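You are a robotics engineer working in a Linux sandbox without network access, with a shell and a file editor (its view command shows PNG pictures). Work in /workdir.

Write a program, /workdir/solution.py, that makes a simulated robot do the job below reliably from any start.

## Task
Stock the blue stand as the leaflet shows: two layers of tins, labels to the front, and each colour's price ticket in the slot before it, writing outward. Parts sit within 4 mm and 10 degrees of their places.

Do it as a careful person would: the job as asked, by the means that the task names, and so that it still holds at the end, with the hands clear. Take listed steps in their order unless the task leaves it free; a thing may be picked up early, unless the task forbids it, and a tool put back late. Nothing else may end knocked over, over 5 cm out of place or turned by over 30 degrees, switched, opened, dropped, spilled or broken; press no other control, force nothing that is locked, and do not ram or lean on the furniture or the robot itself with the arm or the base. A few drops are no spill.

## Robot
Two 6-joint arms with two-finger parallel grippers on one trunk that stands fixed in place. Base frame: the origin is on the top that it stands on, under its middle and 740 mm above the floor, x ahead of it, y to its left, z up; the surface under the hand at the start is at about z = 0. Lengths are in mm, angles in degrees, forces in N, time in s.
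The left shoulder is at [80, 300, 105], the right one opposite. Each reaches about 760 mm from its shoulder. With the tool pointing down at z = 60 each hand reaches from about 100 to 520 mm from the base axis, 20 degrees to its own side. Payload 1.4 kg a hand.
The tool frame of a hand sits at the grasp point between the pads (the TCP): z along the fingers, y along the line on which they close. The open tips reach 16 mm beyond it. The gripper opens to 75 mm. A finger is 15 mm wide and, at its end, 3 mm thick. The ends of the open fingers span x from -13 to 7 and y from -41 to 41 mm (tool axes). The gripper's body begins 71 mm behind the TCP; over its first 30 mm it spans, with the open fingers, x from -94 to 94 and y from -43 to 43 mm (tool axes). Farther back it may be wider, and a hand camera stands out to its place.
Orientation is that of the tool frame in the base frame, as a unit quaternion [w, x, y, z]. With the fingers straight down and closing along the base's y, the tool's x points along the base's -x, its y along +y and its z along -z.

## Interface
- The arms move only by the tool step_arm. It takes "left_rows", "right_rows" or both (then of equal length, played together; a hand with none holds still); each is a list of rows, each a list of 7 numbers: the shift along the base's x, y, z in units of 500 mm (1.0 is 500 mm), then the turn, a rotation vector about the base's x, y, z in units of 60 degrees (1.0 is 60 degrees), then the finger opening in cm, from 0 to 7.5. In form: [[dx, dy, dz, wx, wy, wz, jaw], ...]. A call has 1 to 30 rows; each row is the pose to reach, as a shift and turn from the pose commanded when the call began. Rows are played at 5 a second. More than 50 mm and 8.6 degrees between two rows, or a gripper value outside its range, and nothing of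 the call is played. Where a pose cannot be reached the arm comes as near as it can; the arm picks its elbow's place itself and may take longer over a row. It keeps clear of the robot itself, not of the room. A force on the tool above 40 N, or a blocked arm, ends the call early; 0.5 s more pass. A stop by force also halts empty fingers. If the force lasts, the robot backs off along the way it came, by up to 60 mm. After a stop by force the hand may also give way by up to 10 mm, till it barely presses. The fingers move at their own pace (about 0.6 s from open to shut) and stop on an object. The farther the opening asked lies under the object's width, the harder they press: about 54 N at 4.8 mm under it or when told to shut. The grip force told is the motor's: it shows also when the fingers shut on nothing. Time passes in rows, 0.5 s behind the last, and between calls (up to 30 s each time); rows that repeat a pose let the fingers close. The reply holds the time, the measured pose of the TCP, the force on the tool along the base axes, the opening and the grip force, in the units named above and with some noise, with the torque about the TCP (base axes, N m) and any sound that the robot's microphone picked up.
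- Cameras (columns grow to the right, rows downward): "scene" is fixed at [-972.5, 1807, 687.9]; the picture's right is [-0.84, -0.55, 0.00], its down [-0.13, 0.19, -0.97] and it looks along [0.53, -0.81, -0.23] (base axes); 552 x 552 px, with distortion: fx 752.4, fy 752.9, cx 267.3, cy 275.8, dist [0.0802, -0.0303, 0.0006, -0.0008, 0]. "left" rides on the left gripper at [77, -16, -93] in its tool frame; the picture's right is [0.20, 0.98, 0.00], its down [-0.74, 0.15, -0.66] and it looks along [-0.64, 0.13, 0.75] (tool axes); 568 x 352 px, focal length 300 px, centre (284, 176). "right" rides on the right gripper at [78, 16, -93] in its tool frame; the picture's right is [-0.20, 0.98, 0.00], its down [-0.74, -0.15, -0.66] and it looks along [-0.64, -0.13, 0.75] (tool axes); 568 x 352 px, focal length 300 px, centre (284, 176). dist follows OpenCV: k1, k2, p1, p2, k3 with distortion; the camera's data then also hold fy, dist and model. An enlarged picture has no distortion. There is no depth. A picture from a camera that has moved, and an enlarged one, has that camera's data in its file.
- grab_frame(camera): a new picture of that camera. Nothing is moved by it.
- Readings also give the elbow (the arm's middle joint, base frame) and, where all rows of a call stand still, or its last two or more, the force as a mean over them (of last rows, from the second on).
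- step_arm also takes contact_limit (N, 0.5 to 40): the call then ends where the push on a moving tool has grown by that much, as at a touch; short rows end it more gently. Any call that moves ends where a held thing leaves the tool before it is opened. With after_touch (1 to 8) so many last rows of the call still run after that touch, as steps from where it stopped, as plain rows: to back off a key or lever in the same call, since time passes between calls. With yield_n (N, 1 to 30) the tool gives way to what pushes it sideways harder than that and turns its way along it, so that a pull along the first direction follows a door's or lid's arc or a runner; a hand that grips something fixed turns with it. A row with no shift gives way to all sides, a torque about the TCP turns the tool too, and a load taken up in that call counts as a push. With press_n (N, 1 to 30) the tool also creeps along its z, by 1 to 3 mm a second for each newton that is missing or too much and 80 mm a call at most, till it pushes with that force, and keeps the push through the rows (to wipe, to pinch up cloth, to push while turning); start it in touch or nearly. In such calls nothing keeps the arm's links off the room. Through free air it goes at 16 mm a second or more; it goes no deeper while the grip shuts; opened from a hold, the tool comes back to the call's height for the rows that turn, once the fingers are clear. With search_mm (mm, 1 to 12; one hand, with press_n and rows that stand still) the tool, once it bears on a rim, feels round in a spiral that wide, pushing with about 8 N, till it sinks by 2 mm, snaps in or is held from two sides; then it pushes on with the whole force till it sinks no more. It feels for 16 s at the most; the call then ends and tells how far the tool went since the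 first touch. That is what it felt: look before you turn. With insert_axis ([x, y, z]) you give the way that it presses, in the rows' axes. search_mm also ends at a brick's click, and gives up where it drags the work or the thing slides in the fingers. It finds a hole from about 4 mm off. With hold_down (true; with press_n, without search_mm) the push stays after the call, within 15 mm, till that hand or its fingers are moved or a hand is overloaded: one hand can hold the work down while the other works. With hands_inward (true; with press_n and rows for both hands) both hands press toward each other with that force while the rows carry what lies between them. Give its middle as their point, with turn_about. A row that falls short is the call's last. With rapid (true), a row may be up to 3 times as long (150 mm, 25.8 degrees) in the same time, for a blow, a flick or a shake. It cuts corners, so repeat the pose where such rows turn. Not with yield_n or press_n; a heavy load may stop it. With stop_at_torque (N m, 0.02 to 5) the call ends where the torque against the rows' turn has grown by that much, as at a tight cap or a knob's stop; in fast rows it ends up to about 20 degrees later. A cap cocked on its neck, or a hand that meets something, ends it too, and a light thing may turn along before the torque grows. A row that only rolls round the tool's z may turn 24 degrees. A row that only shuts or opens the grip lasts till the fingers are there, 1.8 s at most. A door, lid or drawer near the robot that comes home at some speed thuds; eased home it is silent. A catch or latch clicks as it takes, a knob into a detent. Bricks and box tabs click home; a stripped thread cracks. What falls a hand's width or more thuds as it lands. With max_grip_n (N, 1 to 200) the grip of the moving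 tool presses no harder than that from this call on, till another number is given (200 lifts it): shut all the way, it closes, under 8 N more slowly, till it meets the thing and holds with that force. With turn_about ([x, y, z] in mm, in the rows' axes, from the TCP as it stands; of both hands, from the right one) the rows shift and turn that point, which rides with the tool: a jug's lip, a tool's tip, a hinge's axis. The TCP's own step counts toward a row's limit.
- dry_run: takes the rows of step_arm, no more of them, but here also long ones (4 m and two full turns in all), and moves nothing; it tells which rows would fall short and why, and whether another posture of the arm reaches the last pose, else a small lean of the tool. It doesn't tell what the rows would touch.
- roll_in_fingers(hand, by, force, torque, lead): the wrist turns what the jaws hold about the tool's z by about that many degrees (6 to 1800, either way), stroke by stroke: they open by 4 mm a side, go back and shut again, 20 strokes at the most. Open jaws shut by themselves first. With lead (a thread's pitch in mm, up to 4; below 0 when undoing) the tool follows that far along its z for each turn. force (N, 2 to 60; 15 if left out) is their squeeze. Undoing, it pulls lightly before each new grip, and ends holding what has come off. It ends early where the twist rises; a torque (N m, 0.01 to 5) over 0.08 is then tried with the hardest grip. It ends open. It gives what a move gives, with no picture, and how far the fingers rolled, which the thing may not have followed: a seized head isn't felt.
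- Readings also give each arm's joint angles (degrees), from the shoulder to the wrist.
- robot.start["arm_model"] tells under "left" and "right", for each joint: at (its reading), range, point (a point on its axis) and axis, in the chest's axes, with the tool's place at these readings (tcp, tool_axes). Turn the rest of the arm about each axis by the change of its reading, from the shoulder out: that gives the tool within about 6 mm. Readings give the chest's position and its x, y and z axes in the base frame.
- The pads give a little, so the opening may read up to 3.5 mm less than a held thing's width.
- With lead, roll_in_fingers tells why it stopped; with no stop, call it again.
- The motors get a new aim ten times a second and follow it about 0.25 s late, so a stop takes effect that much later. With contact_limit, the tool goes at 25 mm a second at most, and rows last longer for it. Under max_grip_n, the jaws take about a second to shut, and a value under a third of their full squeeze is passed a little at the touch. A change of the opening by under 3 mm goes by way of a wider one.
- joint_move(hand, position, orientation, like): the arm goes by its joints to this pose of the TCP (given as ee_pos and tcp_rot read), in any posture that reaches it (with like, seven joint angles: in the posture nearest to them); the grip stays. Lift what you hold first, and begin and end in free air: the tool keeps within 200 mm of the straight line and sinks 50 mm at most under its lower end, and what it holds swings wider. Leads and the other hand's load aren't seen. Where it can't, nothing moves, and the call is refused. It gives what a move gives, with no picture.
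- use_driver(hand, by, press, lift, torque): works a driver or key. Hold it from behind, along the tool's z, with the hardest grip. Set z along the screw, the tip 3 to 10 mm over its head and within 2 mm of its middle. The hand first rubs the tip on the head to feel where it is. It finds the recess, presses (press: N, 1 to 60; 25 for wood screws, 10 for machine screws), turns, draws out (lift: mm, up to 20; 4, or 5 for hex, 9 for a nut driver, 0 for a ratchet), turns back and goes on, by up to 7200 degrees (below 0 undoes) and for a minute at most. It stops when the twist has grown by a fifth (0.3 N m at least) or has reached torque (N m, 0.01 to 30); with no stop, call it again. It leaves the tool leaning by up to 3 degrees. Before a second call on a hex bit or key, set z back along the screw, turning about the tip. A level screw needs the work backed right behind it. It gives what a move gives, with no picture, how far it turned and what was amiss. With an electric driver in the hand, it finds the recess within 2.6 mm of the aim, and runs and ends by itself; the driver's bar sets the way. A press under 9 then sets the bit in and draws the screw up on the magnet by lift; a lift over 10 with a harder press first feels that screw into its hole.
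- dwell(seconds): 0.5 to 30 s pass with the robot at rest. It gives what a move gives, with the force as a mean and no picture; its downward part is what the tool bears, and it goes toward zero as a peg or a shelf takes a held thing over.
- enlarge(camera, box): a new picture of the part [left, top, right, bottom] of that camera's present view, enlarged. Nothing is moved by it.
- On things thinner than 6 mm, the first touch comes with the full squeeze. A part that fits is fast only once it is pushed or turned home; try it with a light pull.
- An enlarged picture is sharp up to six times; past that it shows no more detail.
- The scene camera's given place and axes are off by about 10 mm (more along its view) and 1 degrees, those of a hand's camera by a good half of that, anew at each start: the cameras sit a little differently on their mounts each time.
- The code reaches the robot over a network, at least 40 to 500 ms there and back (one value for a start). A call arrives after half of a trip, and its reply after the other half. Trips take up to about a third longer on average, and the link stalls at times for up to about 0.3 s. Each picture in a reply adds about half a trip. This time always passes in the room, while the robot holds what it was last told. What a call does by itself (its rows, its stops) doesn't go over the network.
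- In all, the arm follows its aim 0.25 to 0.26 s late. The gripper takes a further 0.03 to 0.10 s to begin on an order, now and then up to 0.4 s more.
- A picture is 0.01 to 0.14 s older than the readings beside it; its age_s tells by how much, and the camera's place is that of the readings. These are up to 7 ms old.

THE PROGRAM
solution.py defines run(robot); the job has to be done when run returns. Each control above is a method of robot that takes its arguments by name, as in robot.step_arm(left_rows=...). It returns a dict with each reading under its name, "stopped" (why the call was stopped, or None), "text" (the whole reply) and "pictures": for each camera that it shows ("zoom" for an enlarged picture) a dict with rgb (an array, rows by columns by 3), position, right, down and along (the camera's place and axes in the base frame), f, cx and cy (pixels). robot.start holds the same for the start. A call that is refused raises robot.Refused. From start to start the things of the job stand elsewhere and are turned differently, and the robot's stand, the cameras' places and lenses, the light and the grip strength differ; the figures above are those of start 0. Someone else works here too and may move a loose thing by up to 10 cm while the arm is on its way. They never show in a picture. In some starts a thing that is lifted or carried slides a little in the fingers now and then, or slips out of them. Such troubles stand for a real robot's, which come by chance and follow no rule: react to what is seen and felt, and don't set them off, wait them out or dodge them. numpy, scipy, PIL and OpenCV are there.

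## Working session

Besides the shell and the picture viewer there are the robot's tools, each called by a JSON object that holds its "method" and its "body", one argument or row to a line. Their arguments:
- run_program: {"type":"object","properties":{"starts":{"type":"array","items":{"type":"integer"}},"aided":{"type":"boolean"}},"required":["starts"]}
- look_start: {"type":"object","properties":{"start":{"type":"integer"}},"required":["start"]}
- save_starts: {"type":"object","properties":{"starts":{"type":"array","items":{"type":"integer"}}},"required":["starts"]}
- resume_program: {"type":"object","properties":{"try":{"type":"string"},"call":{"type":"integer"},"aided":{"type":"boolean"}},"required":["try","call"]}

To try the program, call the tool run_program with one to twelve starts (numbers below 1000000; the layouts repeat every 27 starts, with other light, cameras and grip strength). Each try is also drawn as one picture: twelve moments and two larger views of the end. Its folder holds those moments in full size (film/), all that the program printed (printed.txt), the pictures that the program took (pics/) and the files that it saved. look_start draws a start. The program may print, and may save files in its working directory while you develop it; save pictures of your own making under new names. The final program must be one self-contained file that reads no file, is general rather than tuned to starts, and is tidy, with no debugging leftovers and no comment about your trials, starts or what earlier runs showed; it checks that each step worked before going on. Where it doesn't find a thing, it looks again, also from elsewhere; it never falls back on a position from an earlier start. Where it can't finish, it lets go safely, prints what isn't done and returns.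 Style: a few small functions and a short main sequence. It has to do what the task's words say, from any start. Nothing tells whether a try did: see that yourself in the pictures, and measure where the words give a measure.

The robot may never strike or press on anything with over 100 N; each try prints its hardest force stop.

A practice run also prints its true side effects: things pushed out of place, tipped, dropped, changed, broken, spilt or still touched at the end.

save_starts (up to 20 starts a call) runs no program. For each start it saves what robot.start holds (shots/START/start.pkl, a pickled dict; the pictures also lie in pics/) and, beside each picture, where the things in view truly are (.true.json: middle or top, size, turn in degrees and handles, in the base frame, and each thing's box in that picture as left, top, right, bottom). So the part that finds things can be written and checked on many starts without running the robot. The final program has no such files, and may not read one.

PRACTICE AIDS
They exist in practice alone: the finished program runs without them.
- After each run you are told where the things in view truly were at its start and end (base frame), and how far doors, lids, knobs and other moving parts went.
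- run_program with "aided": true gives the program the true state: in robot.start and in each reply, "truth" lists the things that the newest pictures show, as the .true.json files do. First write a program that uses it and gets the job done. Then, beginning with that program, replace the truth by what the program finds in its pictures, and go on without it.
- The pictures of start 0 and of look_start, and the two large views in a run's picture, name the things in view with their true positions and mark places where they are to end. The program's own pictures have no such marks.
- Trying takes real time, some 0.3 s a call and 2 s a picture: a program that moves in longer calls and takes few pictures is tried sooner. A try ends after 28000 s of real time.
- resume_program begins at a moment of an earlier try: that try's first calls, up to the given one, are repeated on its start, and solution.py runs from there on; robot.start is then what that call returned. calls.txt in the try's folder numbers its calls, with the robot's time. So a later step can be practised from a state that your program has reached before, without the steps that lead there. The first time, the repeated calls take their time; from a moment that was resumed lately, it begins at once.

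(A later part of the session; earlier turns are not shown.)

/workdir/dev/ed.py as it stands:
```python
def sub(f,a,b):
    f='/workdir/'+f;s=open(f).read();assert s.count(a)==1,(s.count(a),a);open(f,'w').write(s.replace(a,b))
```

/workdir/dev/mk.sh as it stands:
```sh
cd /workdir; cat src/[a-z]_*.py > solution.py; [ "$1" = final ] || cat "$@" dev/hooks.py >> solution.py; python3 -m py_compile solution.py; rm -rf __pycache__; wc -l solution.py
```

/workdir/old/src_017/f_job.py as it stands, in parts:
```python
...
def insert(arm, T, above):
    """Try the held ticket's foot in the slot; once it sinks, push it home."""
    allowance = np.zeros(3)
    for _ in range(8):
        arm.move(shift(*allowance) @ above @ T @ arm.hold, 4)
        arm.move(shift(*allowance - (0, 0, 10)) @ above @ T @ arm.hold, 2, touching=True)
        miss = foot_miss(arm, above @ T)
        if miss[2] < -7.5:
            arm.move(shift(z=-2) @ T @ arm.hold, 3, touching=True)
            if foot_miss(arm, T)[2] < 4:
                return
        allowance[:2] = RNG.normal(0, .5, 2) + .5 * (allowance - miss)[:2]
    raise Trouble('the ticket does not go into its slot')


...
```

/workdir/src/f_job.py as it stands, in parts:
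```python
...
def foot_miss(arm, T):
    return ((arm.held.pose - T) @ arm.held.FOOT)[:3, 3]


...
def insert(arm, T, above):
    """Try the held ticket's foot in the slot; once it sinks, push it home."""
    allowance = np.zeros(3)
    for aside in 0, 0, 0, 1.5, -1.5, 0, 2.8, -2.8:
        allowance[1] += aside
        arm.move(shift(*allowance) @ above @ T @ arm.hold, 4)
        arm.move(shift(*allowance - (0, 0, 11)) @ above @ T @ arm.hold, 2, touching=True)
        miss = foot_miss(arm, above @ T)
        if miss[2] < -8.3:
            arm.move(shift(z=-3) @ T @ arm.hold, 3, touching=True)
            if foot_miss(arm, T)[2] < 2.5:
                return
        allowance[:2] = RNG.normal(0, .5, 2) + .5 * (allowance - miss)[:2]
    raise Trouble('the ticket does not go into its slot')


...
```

```bash
cd /workdir; cat src/b_vision.py; grep -n "Ticket\|PRINT\|miss\|hold" runs/024_start271/say.txt | tail -120
```

```text
# ---------------------------------------------------------------- solids (convex, as rows of planes)

def box(low, high):
    return grid(*zip(low, high))


def prism(profile, *ys):
    """The corners at both ends of a profile in x and z."""
    return np.array([[(x, y, z) for x, z in profile] for y in ys], float)


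def hull(points):
    return np.unique(ConvexHull(np.reshape(points, (-1, 3))).equations.round(7), axis=0)


def block(low, high):
    return hull(box(low, high))


def placed(T, solids):
    return [solid @ inv(T) for solid in solids]


def distance(solids, points):
    """From each point to the nearest solid; a little short near corners."""
    flat = np.c_[points.reshape(-1, 3), np.ones(points.size // 3)].astype(np.float32)
    solids = [s.astype(np.float32) for s in solids]
    parts = [np.min([(s @ part.T).max(0) for s in solids], 0) for part in np.array_split(flat, len(flat) // 8000 + 1)]
    return np.concatenate(parts).reshape(points.shape[:-1])


def first_hit(solids, rays):
    """How far rays from the origin get, in multiples of their length."""
    nearest = np.full(rays.size // 3, np.inf)
    for s in solids:
        slope = s[:, :3] @ rays.reshape(-1, 3).T + 1e-12
        t = -s[:, 3:] / slope
        enter, leave = np.where(slope < 0, t, 0).max(0), np.where(slope > 0, t, np.inf).min(0)
        nearest = np.where(enter < leave, np.minimum(enter, nearest), nearest)
    return nearest.reshape(rays.shape[:-1])


def segment(a, b, step):
    """Points along a line and the direction at each, as rows of six."""
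    n = int(norm(b - a) / step) + (norm(b - a) > 2)
    return np.array([np.r_[a + (b - a) * (k + .5) / n, (b - a) / norm(b - a)] for k in range(n)]).reshape(-1, 6)


def outline(corners, step):
    return np.vstack([segment(a, b, step) for a, b in zip(corners, np.roll(corners, -1, 0))])


def wires(ends, step):
    """All edges of a prism."""
    return np.vstack([outline(end, step) for end in ends] + [segment(a, b, 1.3 * step) for a, b in zip(*ends)])


def tinted(edges, colour):
    """Edges with the colour weights of the step expected across them (zeros: any step)."""
    return np.c_[edges, np.broadcast_to(colour, (len(edges), 3))]


# ---------------------------------------------------------------- fitting models to pictures

def camera_pose(data):
    return pose(Rotation.from_matrix(np.transpose([data['right'], data['down'], data['along']])).as_matrix(), data['position'])


class Picture:
    """A hand camera's picture, white-balanced on the grey hand. M always is a model's pose in this camera's frame."""

    def __init__(self, data, camera, hand):
        rgb, self.camera, self.hand = np.array(data['rgb'], np.float32), camera, hand
        self.f, self.centre, self.size = data['f'], np.array([data['cx'], data['cy']]) - .5, np.array(rgb.shape[1::-1])
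        spots = grid(*(np.arange(4, n, 8) for n in self.size))
        rgb /= np.median(sample(rgb, spots[np.isfinite(first_hit(hand, self.rays(spots)))]), 0) + 3
        self.rgb = rgb * 170 / np.percentile(rgb[::4, ::4].mean(-1), 90)

    def pixels(self, points):
        return points[..., :2] / np.maximum(points[..., 2:], 1) * self.f + self.centre

    def rays(self, pixels):
        return np.concatenate([(pixels - self.centre) / self.f, np.ones_like(pixels[..., :1])], -1)

    def inside(self, pixels, rim=2):
        return ((pixels >= rim) & (pixels <= self.size - 1 - rim)).all(-1)

    def across(self, M, edges):
        """Where a model's edge points show, and the unit normals there."""
        at = self.pixels(apply(M, edges[:, :3]))
        along = self.pixels(apply(M, edges[:, :3] + .5 * edges[:, 3:6])) - at
        return at, along[:, ::-1] * [1, -1] / (norm(along)[:, None] + 1e-9)

    def unhidden(self, points, solids, rim=0):
        """Which points (camera frame) show, with that many pixels to spare."""
        at = self.pixels(points)
        shown = self.inside(at) & (points[..., 2] > 20)
        around = at[shown] + rim * np.array([[[1, 0]], [[-1, 0]], [[0, 1]], [[0, -1]]])[:4 if rim else 1]
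        shown[shown] = (first_hit(solids, self.rays(around)) > points[shown][:, 2]).all(0)
        return shown


def sample(image, pixels):
    flat = pixels.reshape(-1, pixels.shape[-2], 2).astype(np.float32)
    values = cv2.remap(image, flat, None, cv2.INTER_LINEAR, borderMode=cv2.BORDER_REPLICATE)
    return values.reshape(pixels.shape[:-1] + image.shape[2:])


def spread(*deviations):
    """Covariance of a pose from its deviations: three in mm, three in degrees."""
    return np.diag((np.array(deviations) * np.repeat([1, DEG], 3)) ** 2)


def blur_for(picture, M, covariance, points):
    """By how many pixels the points in view may be off."""
    probes = apply(M @ from_vector(RNG.multivariate_normal(np.zeros(6), covariance, 30)), points)
    seen = picture.inside(picture.pixels(probes.mean(0))) & (probes[..., 2].min(0) > 20)
    return np.median(norm(picture.pixels(probes).std(0))[seen]) if seen.any() else 0


def search(score, covariance, blurs, count):
    """Cross-entropy search, from coarse to fine, for the move with the best score(moves, blur, mean)."""
    mean, scatter, weight = np.zeros(6), covariance, np.linalg.inv(covariance)
    for k, blur in enumerate(blurs):
        moves = RNG.multivariate_normal(mean, scatter, count if k else 5 * count)
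        scores = score(moves, blur, mean) - .003 * (moves @ weight * moves).sum(1)
        best = moves[np.argsort(-scores)[:25]]
        mean, scatter = best.mean(0), 1.3 * np.cov(best.T) + .03 * scatter
    return mean


def strength(steps, weights):
    return np.where(weights.any(-1), (steps * weights).sum(-1), .6 * norm(steps))


def seek(picture, M, edges_at, covariance):
    """Bring a model's edges near to the steps in the picture."""
    def score(moves, blur, mean):
        edges = edges_at(M @ from_vector(mean))[::2]
        if len(edges) < 5:
            return np.zeros(len(moves))
        normal = picture.across(M @ from_vector(mean), edges)[1] * blur
        at, image = picture.pixels(apply(M @ from_vector(moves), edges[:, :3])), cv2.GaussianBlur(picture.rgb, (0, 0), blur)
        return np.tanh(strength(sample(image, at + normal) - sample(image, at - normal), edges[:, 6:]) / 30).mean(-1)
    doubt = blur_for(picture, M, covariance, edges_at(M)[:, :3])
    return M @ from_vector(search(score, covariance, np.geomspace(np.clip(doubt / 2, 1.5, 7), 1.2, 7), 250))


def find_edges(picture, M, edges, reach):
    """Look along each edge's normal for its step."""
    at, normal = picture.across(M, edges)
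    steps = np.arange(-reach - 3, reach + 3.1, .5)
    line = at[:, None] + steps[:, None] * normal[:, None]
    colours = sum(sample(picture.rgb, line + k * normal[:, None, ::-1] * [1, -1]) for k in (-.8, 0, .8)) / 3
    height = strength(2 * gaussian_filter1d(colours, 1.4, axis=1, order=1), edges[:, None, 6:])
    peak = (height > np.roll(height, 1, 1)) & (height >= np.roll(height, -1, 1)) & (height > 3)
    peak &= picture.inside(line, 1) & (abs(steps) <= reach)
    row, k = np.arange(len(at)), (peak * np.minimum(height, 20) * (1 - .5 * abs(steps) / reach)).argmax(1)
    a, b, c = (height[row, k + i] for i in (-1, 0, 1))
    offset = steps[k] + .25 * (a - c) / np.minimum(a - 2 * b + c, -1e-6)
    return peak[row, k], at + normal * offset[:, None], normal


def refine(picture, M, edges_at, prior, covariance, reaches):
    """Fit M to a model's edges. Gives the pose, what the picture tells of it, and which edges fit."""
    weight = np.linalg.inv(covariance)
    for reach in reaches:
        edges = edges_at(M)
        if len(edges) < 10:
            return M, np.zeros((6, 6)), np.zeros(1, bool)
        found, target, normal = find_edges(picture, M, edges, reach)
        for _ in range(3):
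            points = apply(M, edges[:, :3])
            error = ((target - picture.pixels(points)) * normal).sum(1)
            push = np.c_[normal, -(normal * points[:, :2]).sum(1) / points[:, 2]] * picture.f / points[:, 2:] @ M[:3, :3]
            J = np.c_[push, np.cross(edges[:, :3], push)]
            trust = found / (1 + (4 * error / reach) ** 2)
            information = J.T * trust @ J
            gradient = J.T @ (trust * error) - weight @ to_vector(inv(prior) @ M)
            M = M @ from_vector(np.linalg.solve(information + weight, gradient))
    return M, information, found & (abs(error) < .6 + .15 * picture.f / points[:, 2])


def silhouette(picture, M, solids, edges, colour):
    """Those edges that bound the solids in the picture, with the step expected there."""
    at, normal = picture.across(M, edges)
    hits = first_hit(placed(M, solids), picture.rays(at + np.array([1.5, -1.5, .1, -.1])[:, None, None] * normal))
    depth, clear = apply(M, edges[:, :3])[:, 2], np.isinf(hits)
    keep = (clear[0] != clear[1]) & (clear[2] | clear[3]) & (abs(hits[:2].min(0) - depth) < .06 * depth)
    return tinted(edges, np.outer(np.where(clear[0], -1, 1), colour))[keep]


# ---------------------------------------------------------------- the stand: its frame is the world's
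# The origin lies on the table under the middle of the row, x points to the back and y to the left.

FLOOR, RAIL_TOP, SLOT_X, WALL_Y, PITCH = 18, 21, -72.5, 224.3, 55.5
SLOT_YS = PITCH * np.array([3, 1, -1, -3])
BLUE, DARK = np.array([-1, 0, 1]), -np.ones(3) / 3
SIDE_WALL = ([(-59.6, 19), (-59.6, 41.2), (20.3, 49.4), (63, 49.4), (63, 19)],
             [(20.3, 49.4), (50.4, 84), (63, 84), (63, 49.4)])
BLUE_PARTS = [  # the ticket rail, two guide strips, the cap of the back, the side walls
    prism([(-80.8, 0), (-80.8, RAIL_TOP), (-63, RAIL_TOP), (-63, 20)], -240, 240),
    prism([(-37.8, 18.8), (-37.8, 22.4), (-33, 22.4), (-30.8, 19.5)], -WALL_Y, WALL_Y),
    prism([(38.2, 19), (38.2, 22.2), (33, 22.2), (30, 18.2)], -WALL_Y, WALL_Y),
    prism([(61, 85.9), (59.9, 87), (59.9, 97), (60.6, 97.8), (73.5, 97.8), (74.5, 97), (74.5, 86.5)], -239, 239),
] + [prism(profile, s * WALL_Y, s * 239.8) for profile in SIDE_WALL for s in (1, -1)]
BLUE_SOLIDS = [hull(part) for part in BLUE_PARTS]
BLUE_EDGES = np.vstack([wires(part, 6) for part in BLUE_PARTS])
SLOT = np.array([(-2.5, -34.25, 0), (2.5, -34.25, 0), (2.5, 34.25, 0), (-2.5, 34.25, 0)]) + (SLOT_X, 0, RAIL_TOP)
SLOT_EDGES = tinted(np.vstack([segment(SLOT[i - 1], SLOT[i], 2 if i % 2 else 10) + (0, y, 0, 0, 0, 0)
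                               for y in SLOT_YS for i in range(4)]), DARK)
DISPLAYS = [hull(prism([(115, 0), (115, 95), (270, 355), (410, 355), (410, 0)], -225, 225)),  # the leaflet's easel,
            block((-180, 528, 0), (FAR, FAR, 150)), block((125, 590, 0), (FAR, FAR, 380))]  # the next stand and its leaflet
STAND_PATCHES = np.vstack(  # points with a weight for being blue
    [np.c_[grid([x], np.linspace(-215, 215, 15), [z]), [w] * 15] for x, z, w in (
        (-78, 20, 2), (-66, 20, 1), (-50, 18, -2), (-35, 21, 1), (-18, 18, -1), (18, 18, -1), (35, 21, 1),
        (50, 18, -1), (68, 98, 2), (-95, 0, -2))]
    + [np.c_[grid(np.linspace(-55, 15, 6), [y, -y], [z]), [w] * 12] for y, z, w in (
        (234, 44, 4), (200, 18, -2), (265, 30, -2))])


def stand_edges(picture, M, blockers):
    slots = SLOT_EDGES[picture.unhidden(apply(M, SLOT_EDGES[:, :3] + [0, 0, 1]), placed(M, BLUE_SOLIDS[3:]))]
    edges = BLUE_EDGES[picture.inside(picture.pixels(apply(M, BLUE_EDGES[:, :3])))]
    edges = np.vstack([silhouette(picture, M, BLUE_SOLIDS, edges, BLUE), slots])
    return edges[picture.unhidden(apply(M, edges[:, :3]), blockers, 4)]


def fit_stand(picture, covariance, blockers):
    """The stand's pose, from a camera pose that is about as far off as the covariance says."""
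    M = prior = inv(picture.camera)
    doubt = blur_for(picture, M, covariance, STAND_PATCHES[:, :3])
    if doubt > 6:
        blueness = picture.rgb @ BLUE / (picture.rgb.sum(-1) + 60)
        blue = np.clip((blueness - np.percentile(blueness, 30) - .09) * 25, 0, 1).astype(np.float32)

        def score(moves, blur, mean):
            at = picture.pixels(apply(prior @ from_vector(moves), STAND_PATCHES[:, :3]))
            return sample(cv2.GaussianBlur(blue, (0, 0), blur), at) * picture.inside(at) @ STAND_PATCHES[:, 3] / 100
        M = M @ from_vector(search(score, covariance, np.geomspace(min(doubt / 3, 9), 1.2, 10), 800))
    return refine(picture, M, lambda M: stand_edges(picture, M, blockers), prior, covariance, (8, 5, 3, 2, 2))
154: 945 478       miss [0.2 0.7 0.5] F [-0.5, -1.3, 2.0]
156: 960 487    hold [ 0.2 -0.7  0.8  0.5  0.  -0.4] (202, 0.87) touch [0. 0. 0.]
158: 970 490    hold [-0.1 -0.7 -4.8 -0.7 -0.2 -1.4] (185, 0.77) touch [-0.2  0.2  0.2]
159: 972 492    hold [ 0.  -0.1 -0.  -0.   0.  -0.2] (156, 0.83) touch [-0.6  0.2 -0.1]
160: 975 494       miss [-0.5 -0.4 -0.2] F [1.2, 1.6, 2.5]
162: 990 503    hold [ 0.4  0.5  0.8  0.4 -0.2 -0.1] (213, 0.89) touch [-0.1 -0.6 -0.1]
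164: 995 505    hold [-0.3 -2.5 -3.  -3.2  0.3 -1.2] (203, 0.84) touch [0.2 0.1 0.4]
165: 998 507    hold [ 0.   0.1 -0.2 -0.2  0.  -0. ] (199, 0.83) touch [-0.2 -0.1  0.7]
166:1001 509       miss [-0.7  0.3  0.2] F [-0.8, -0.4, -1.1]
168:1021 519    hold [-0.3  0.8 -0.2 -0.6  0.   0.3] (219, 0.83) touch [-0.  -0.2  0.2]
170:1026 521    hold [-0.  -0.3 -0.2  0.3  0.   0. ] (236, 0.9) touch [0. 0. 0.]
171:1028 523    hold [ 0.3  0.1  0.  -0.2 -0.2  0.3] (100, 0.71) touch [0. 0. 0.]
172:1032 525       miss [ 0.  -0.2 -0.3] F [1.2, -0.4, 0.4]
175:1081 543    hold [-0.1 -2.6 -0.1  0.3 -0.3 -3.6] (198, 0.82) touch [0. 0. 0.]
177:1082 545    hold [ 0.   0.  -0.  -0.  -0.  -0.1] (197, 0.83) touch [0. 0. 0.]
178:1085 547    hold [ 0.1 -0.1 -0.  -0.1 -0.1 -0.3] (145, 0.81) touch [-0.3  0.2  0.1]
179:1088 549       miss [1.  0.2 0.1] F [4.1, 3.0, 3.4]
182:1115 562    hold [-0.5 -0.6  0.2 -0.2 -0.1  0.4] (43, 1.0) touch [-1.4  0.2 -0.7]
183:1115 562 take l Ticket yellow (-167.5 -197.1 28.4 y-5.2 t0.5) tilt 35 True gap 2.0
184:1118 564    hold [ 0.2 -0.  -0.1 -0.3 -0.  -0. ] (39, 0.93) touch [-0.9 -0.2  0. ]
185:1121 567    hold [-0.  -0.3  0.  -0.  -0.3  0.2] (43, 1.0) touch [ 0.  -0.1 -0.1]
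186:1125 569       miss [ 0.5 -1.3 -8.2] F [0.8, -0.8, 0.1]
187:1128 571       miss [ 0.1 -0.5 -8.3] F [-0.1, -0.3, 0.9]
188:1130 572       miss [-0.  -1.6  2.6] F [0.0, -0.4, 4.7]
189:1133 574       miss [-0.2 -0.9 -8.5] F [0.4, 0.3, 0.6]
190:1135 575       miss [ 0.7 -1.2  2.6] F [0.4, -0.5, 4.1]
191:1139 577       miss [-0.5 -0.7 -6.7] F [-0.6, -1.5, 0.1]
192:1142 579       miss [ 0.5 -1.3 -5.5] F [0.3, 0.7, 1.2]
193:1145 581       miss [-0.1  0.  -8.5] F [0.3, -0.1, 0.1]
194:1147 582       miss [ 0.9 -1.1  2.6] F [0.0, 0.1, 4.1]
195:1151 584       miss [ 0.1  0.3 -7.5] F [0.4, 0.2, 1.3]
196:1154 586       miss [-0.6 -2.3 -7.9] F [-0.5, 0.0, 1.6]
197:1154 586 PRINT leave: the ticket does not go into its slot
198:1157 589    hold [ 0.2  0.4 -0.8 -0.9  0.   0.1] (45, 1.0) touch [-0.1  0.   0.3]
199:1160 591    hold [-0.2  0.2 -0.   0.4 -0.  -0.1] (44, 1.0) touch [-0.4 -0.2 -0. ]
200:1163 593       miss [  0.6  -0.4 -11.4] F [1.2, -2.6, 1.6]
201:1165 594       miss [ 0.3 -1.9  4.8] F [0.4, 1.1, 4.7]
202:1168 596       miss [-1.  -0.4 -9.3] F [1.0, -1.3, 3.1]
203:1170 597       miss [ 0.9 -0.6  5.3] F [0.0, 0.3, 5.2]
204:1173 599       miss [ 0.5  0.6 -4.5] F [-0.4, 0.1, 3.9]
205:1176 601       miss [ 0.4  1.  -4.6] F [0.3, -0.2, 2.5]
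206:1180 603       miss [-0.2 -3.4 -0.2] F [-0.6, 0.4, 4.4]
207:1183 605       miss [ 1.   0.2 -7.8] F [-0.2, -0.9, 1.3]
208:1186 607       miss [ 0.2  2.1 -3.9] F [0.7, -1.0, 3.8]
209:1190 609       miss [-0.9 -2.8 -8.8] F [-0.1, 0.4, 1.1]
210:1191 610       miss [-0.3 -2.1  4.9] F [0.6, 1.2, 3.8]
211:1191 610 PRINT leave: the ticket does not go into its slot
212:1195 613    hold [ 0.1 -0.1 -0.  -0.4  0.1  0. ] (44, 0.98) touch [ 0.6  0.2 -0.1]
213:1198 615    hold [-0.1  0.1 -0.   0.4 -0.2 -0. ] (44, 1.0) touch [-0.6 -0.4  0.1]
214:1201 617       miss [-0.6 -0.6 -8.2] F [-0.1, -0.1, 1.9]
215:1204 619       miss [  0.1  -1.5 -10.1] F [0.1, -0.8, 1.5]
216:1206 620       miss [ 0.5 -2.2  5. ] F [1.0, -0.4, 3.8]
217:1209 622       miss [ 0.1 -0.2 -4.6] F [0.7, -1.1, 4.3]
218:1212 624       miss [-0.1 -0.2 -4.5] F [0.6, 0.0, 2.6]
219:1216 626       miss [ 0.4 -1.8 -8.6] F [0.3, 0.1, 0.9]
220:1217 627       miss [-0.6 -2.7  4.7] F [0.1, 0.4, 4.6]
221:1221 629       miss [-0.6 -1.1 -7.4] F [0.3, 0.5, 1.1]
222:1224 631       miss [ 0.5  1.4 -3.6] F [1.1, -1.9, 3.8]
223:1228 633       miss [-1.  -2.2 -4.3] F [-0.3, -0.5, 4.4]
224:1228 633 PRINT leave: the ticket does not go into its slot
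225:1232 636    hold [ 0.   0.4 -0.8 -0.6 -0.2  0.1] (46, 1.0) touch [1.4 0.  0.2]
226:1235 638    hold [ 0.1  0.6 -1.6 -2.  -0.5 -0.1] (33, 0.97) touch [-0.2  0.1 -0.1]
227:1238 640       miss [ 0.4 -1.6 -8.4] F [0.8, -1.9, 0.9]
228:1240 641       miss [-0.8 -2.7  6.9] F [1.4, -1.5, 4.2]
229:1243 643       miss [-1.3 -1.8 -8.2] F [3.4, -8.7, 2.6]
230:1247 645       miss [-1.4  0.5 -9.2] F [-1.3, 6.0, -2.2]
231:1248 646       miss [-0.1 -1.2  6.8] F [-0.4, -2.2, 2.6]
232:1252 648       miss [ 0.3  1.8 -9.3] F [0.3, -0.9, -0.1]
233:1254 649       miss [-1.5 -1.1  7.4] F [3.2, -9.1, 5.5]
234:1257 651       miss [-2.3 -3.6 -8.7] F [0.6, -0.9, 1.1]
235:1259 652       miss [-0.1 -4.   6.4] F [0.5, -2.0, 1.9]
236:1262 654       miss [-0.2  0.7 -9.3] F [1.0, -2.7, 1.0]
237:1264 655       miss [-1.  -0.7  7. ] F [1.2, -2.4, 3.7]
238:1267 657       miss [-2.5  0.5 -8.8] F [2.4, -7.8, 2.6]
239:1269 658       miss [-1.6 -0.7  6.9] F [-2.1, 8.9, -0.1]
240:1272 660       miss [-0.  -3.4 -8.1] F [0.5, -1.7, -0.4]
241:1272 660 PRINT leave: the ticket does not go into its slot
242:1279 663    hold [-0.  -1.3  1.5  0.5  0.3  0. ] (47, 1.0) touch [0. 0. 0.]
243:1282 665    hold [ 0.1  0.3 -0.7 -0.7 -0.5 -0.1] (37, 1.0) touch [ 0.4  0.4 -0.9]
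244:1285 667       miss [ -0.2  -0.7 -10.1] F [-0.2, 2.1, 0.1]
245:1287 668       miss [-2.  -1.7  6.5] F [0.5, 2.1, 4.0]
246:1290 670       miss [-1.7 -0.6 -9.7] F [1.0, -1.6, 0.4]
247:1292 671       miss [-1.1 -2.2  6.7] F [1.1, -3.4, 6.2]
248:1295 673       miss [-1.4 -1.2 -9.1] F [3.8, -8.7, 3.3]
249:1297 674       miss [ 0.7 -1.3  7.1] F [0.7, -2.4, 3.8]
250:1300 676       miss [ 0.9  1.2 -6.6] F [-0.7, -1.6, 0.9]
251:1304 678       miss [ 0.7 -2.4 -7.2] F [0.1, 1.1, 1.5]
252:1307 680       miss [ 1.1  1.2 -8.7] F [1.0, -3.6, -0.3]
253:1309 681       miss [-0.8  0.1  7. ] F [0.8, -2.6, 4.0]
254:1312 683       miss [-1.   2.8 -8.7] F [0.8, -2.2, 0.8]
255:1313 684       miss [1.2 0.4 7.1] F [-2.0, 8.5, -0.2]
256:1317 686       miss [ 0.3 -5.2 -9.3] F [1.1, -2.4, 2.2]
257:1319 687       miss [-0.3 -5.2  6.6] F [1.8, -5.3, 4.1]
258:1319 687 PRINT leave: the ticket does not go into its slot
264:1351 708 search Ticket 2 views [[4, 4, 4, 4], [1, 1, 1, 1]] []
266:1364 712 take r Ticket yellow (-126.5 -187.7 29.1 y-5.7 t0.5) tilt 15 False gap 14.9
267:1375 718    hold [ 0.4 -5.8 -5.2  1.8 -0.  -0.3] (65, 0.97) touch [0.1 0.2 0. ]
268:1375 718 take r Ticket yellow (-120.4 -190.7 28.9 y-6.9 t3.3) tilt 30 True gap 1.8
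269:1378 720    hold [-0.  -0.2 -0.3 -0.6 -0.   0. ] (66, 0.99) touch [ 0.5 -0.2  0. ]
270:1380 722    hold [-0.1 -0.1 -0.1  0.2  0.   0.1] (64, 0.96) touch [-0.5  0.2 -0.2]
271:1384 724       miss [  0.1   0.7 -10.4] F [0.4, 0.7, 1.2]
272:1386 725       miss [ 0.4  1.4 -0.1] F [0.5, 0.4, 4.4]
274:1400 735    hold [ 0.2  1.3  0.5  0.9 -0.  -0.3] (59, 0.95) touch [-0.2  0.3  0.6]
275:1400 735 take r Ticket green (-156.5 -96.5 28.5 y-5.4 t0.5) tilt 5 True gap 2.1
276:1403 737    hold [ 0.1 -0.2  0.1 -0.8 -0.1  0. ] (55, 0.89) touch [ 0.1 -0.   0.2]
277:1406 739    hold [-0.  -0.2 -0.3  1.6  0.1  0.2] (55, 0.89) touch [-1.5  0.7  0.1]
278:1409 741       miss [ -0.8   0.8 -14.3] F [1.4, 4.6, 0.7]
279:1411 742       miss [0.3 0.2 0.9] F [0.4, 1.3, 2.7]
281:1426 754    hold [ 0.3  0.4  0.1  0.8 -0.1 -0.1] (60, 0.98) touch [-0.5  0.1  0.4]
282:1426 754 take r Ticket orange (-145.7 1.6 28.7 y-5.5 t0.4) tilt 10 True gap 2.0
283:1428 756    hold [ 0.1  0.  -0.2  0.5 -0.1 -0.1] (61, 1.0) touch [-0.6  0.4 -0.2]
284:1431 758    hold [-0.  -0.3 -0.2  1.3  0.3  0. ] (60, 0.98) touch [-0.9  0.2  0.2]
285:1435 760       miss [  0.3   0.8 -11. ] F [0.3, -0.5, 0.5]
286:1436 761       miss [0.5 0.7 1. ] F [-1.4, 0.3, 5.8]
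288:1452 773    hold [0.2 0.8 0.3 0.2 0.  0.1] (62, 0.98) touch [0.  0.3 0.4]
289:1452 773 take r Ticket red (-133.9 100.1 28.2 y-6.5 t0.5) tilt 10 True gap 1.9
290:1455 775    hold [ 0.   0.  -0.1  0.  -0.  -0.1] (61, 0.97) touch [-0.4 -0.1 -0. ]
291:1458 777    hold [-0.1 -0.2 -0.2  1.6 -0.1  0.2] (64, 1.0) touch [-0.5  0.1  0.1]
292:1462 779       miss [  0.8   0.3 -11.6] F [1.2, 3.7, 2.5]
293:1463 780       miss [0.3 0.7 1.1] F [1.4, 1.6, 5.1]
```

```bash
cd /workdir; export PYTHONPATH=$PYTHONPATH:dev; python3 - <<'E'
from ed import sub
sub('src/f_job.py','if miss[2] < -8.3:','if miss[2] < -7.5:')
sub('src/f_job.py','if foot_miss(arm, T)[2] < 2.5:','if foot_miss(arm, T)[2] < 6:')
E
sh dev/mk.sh final; cp -r src old/src_025; cp solution.py old/solution_025_clean.py
```

```text
1499 solution.py
```

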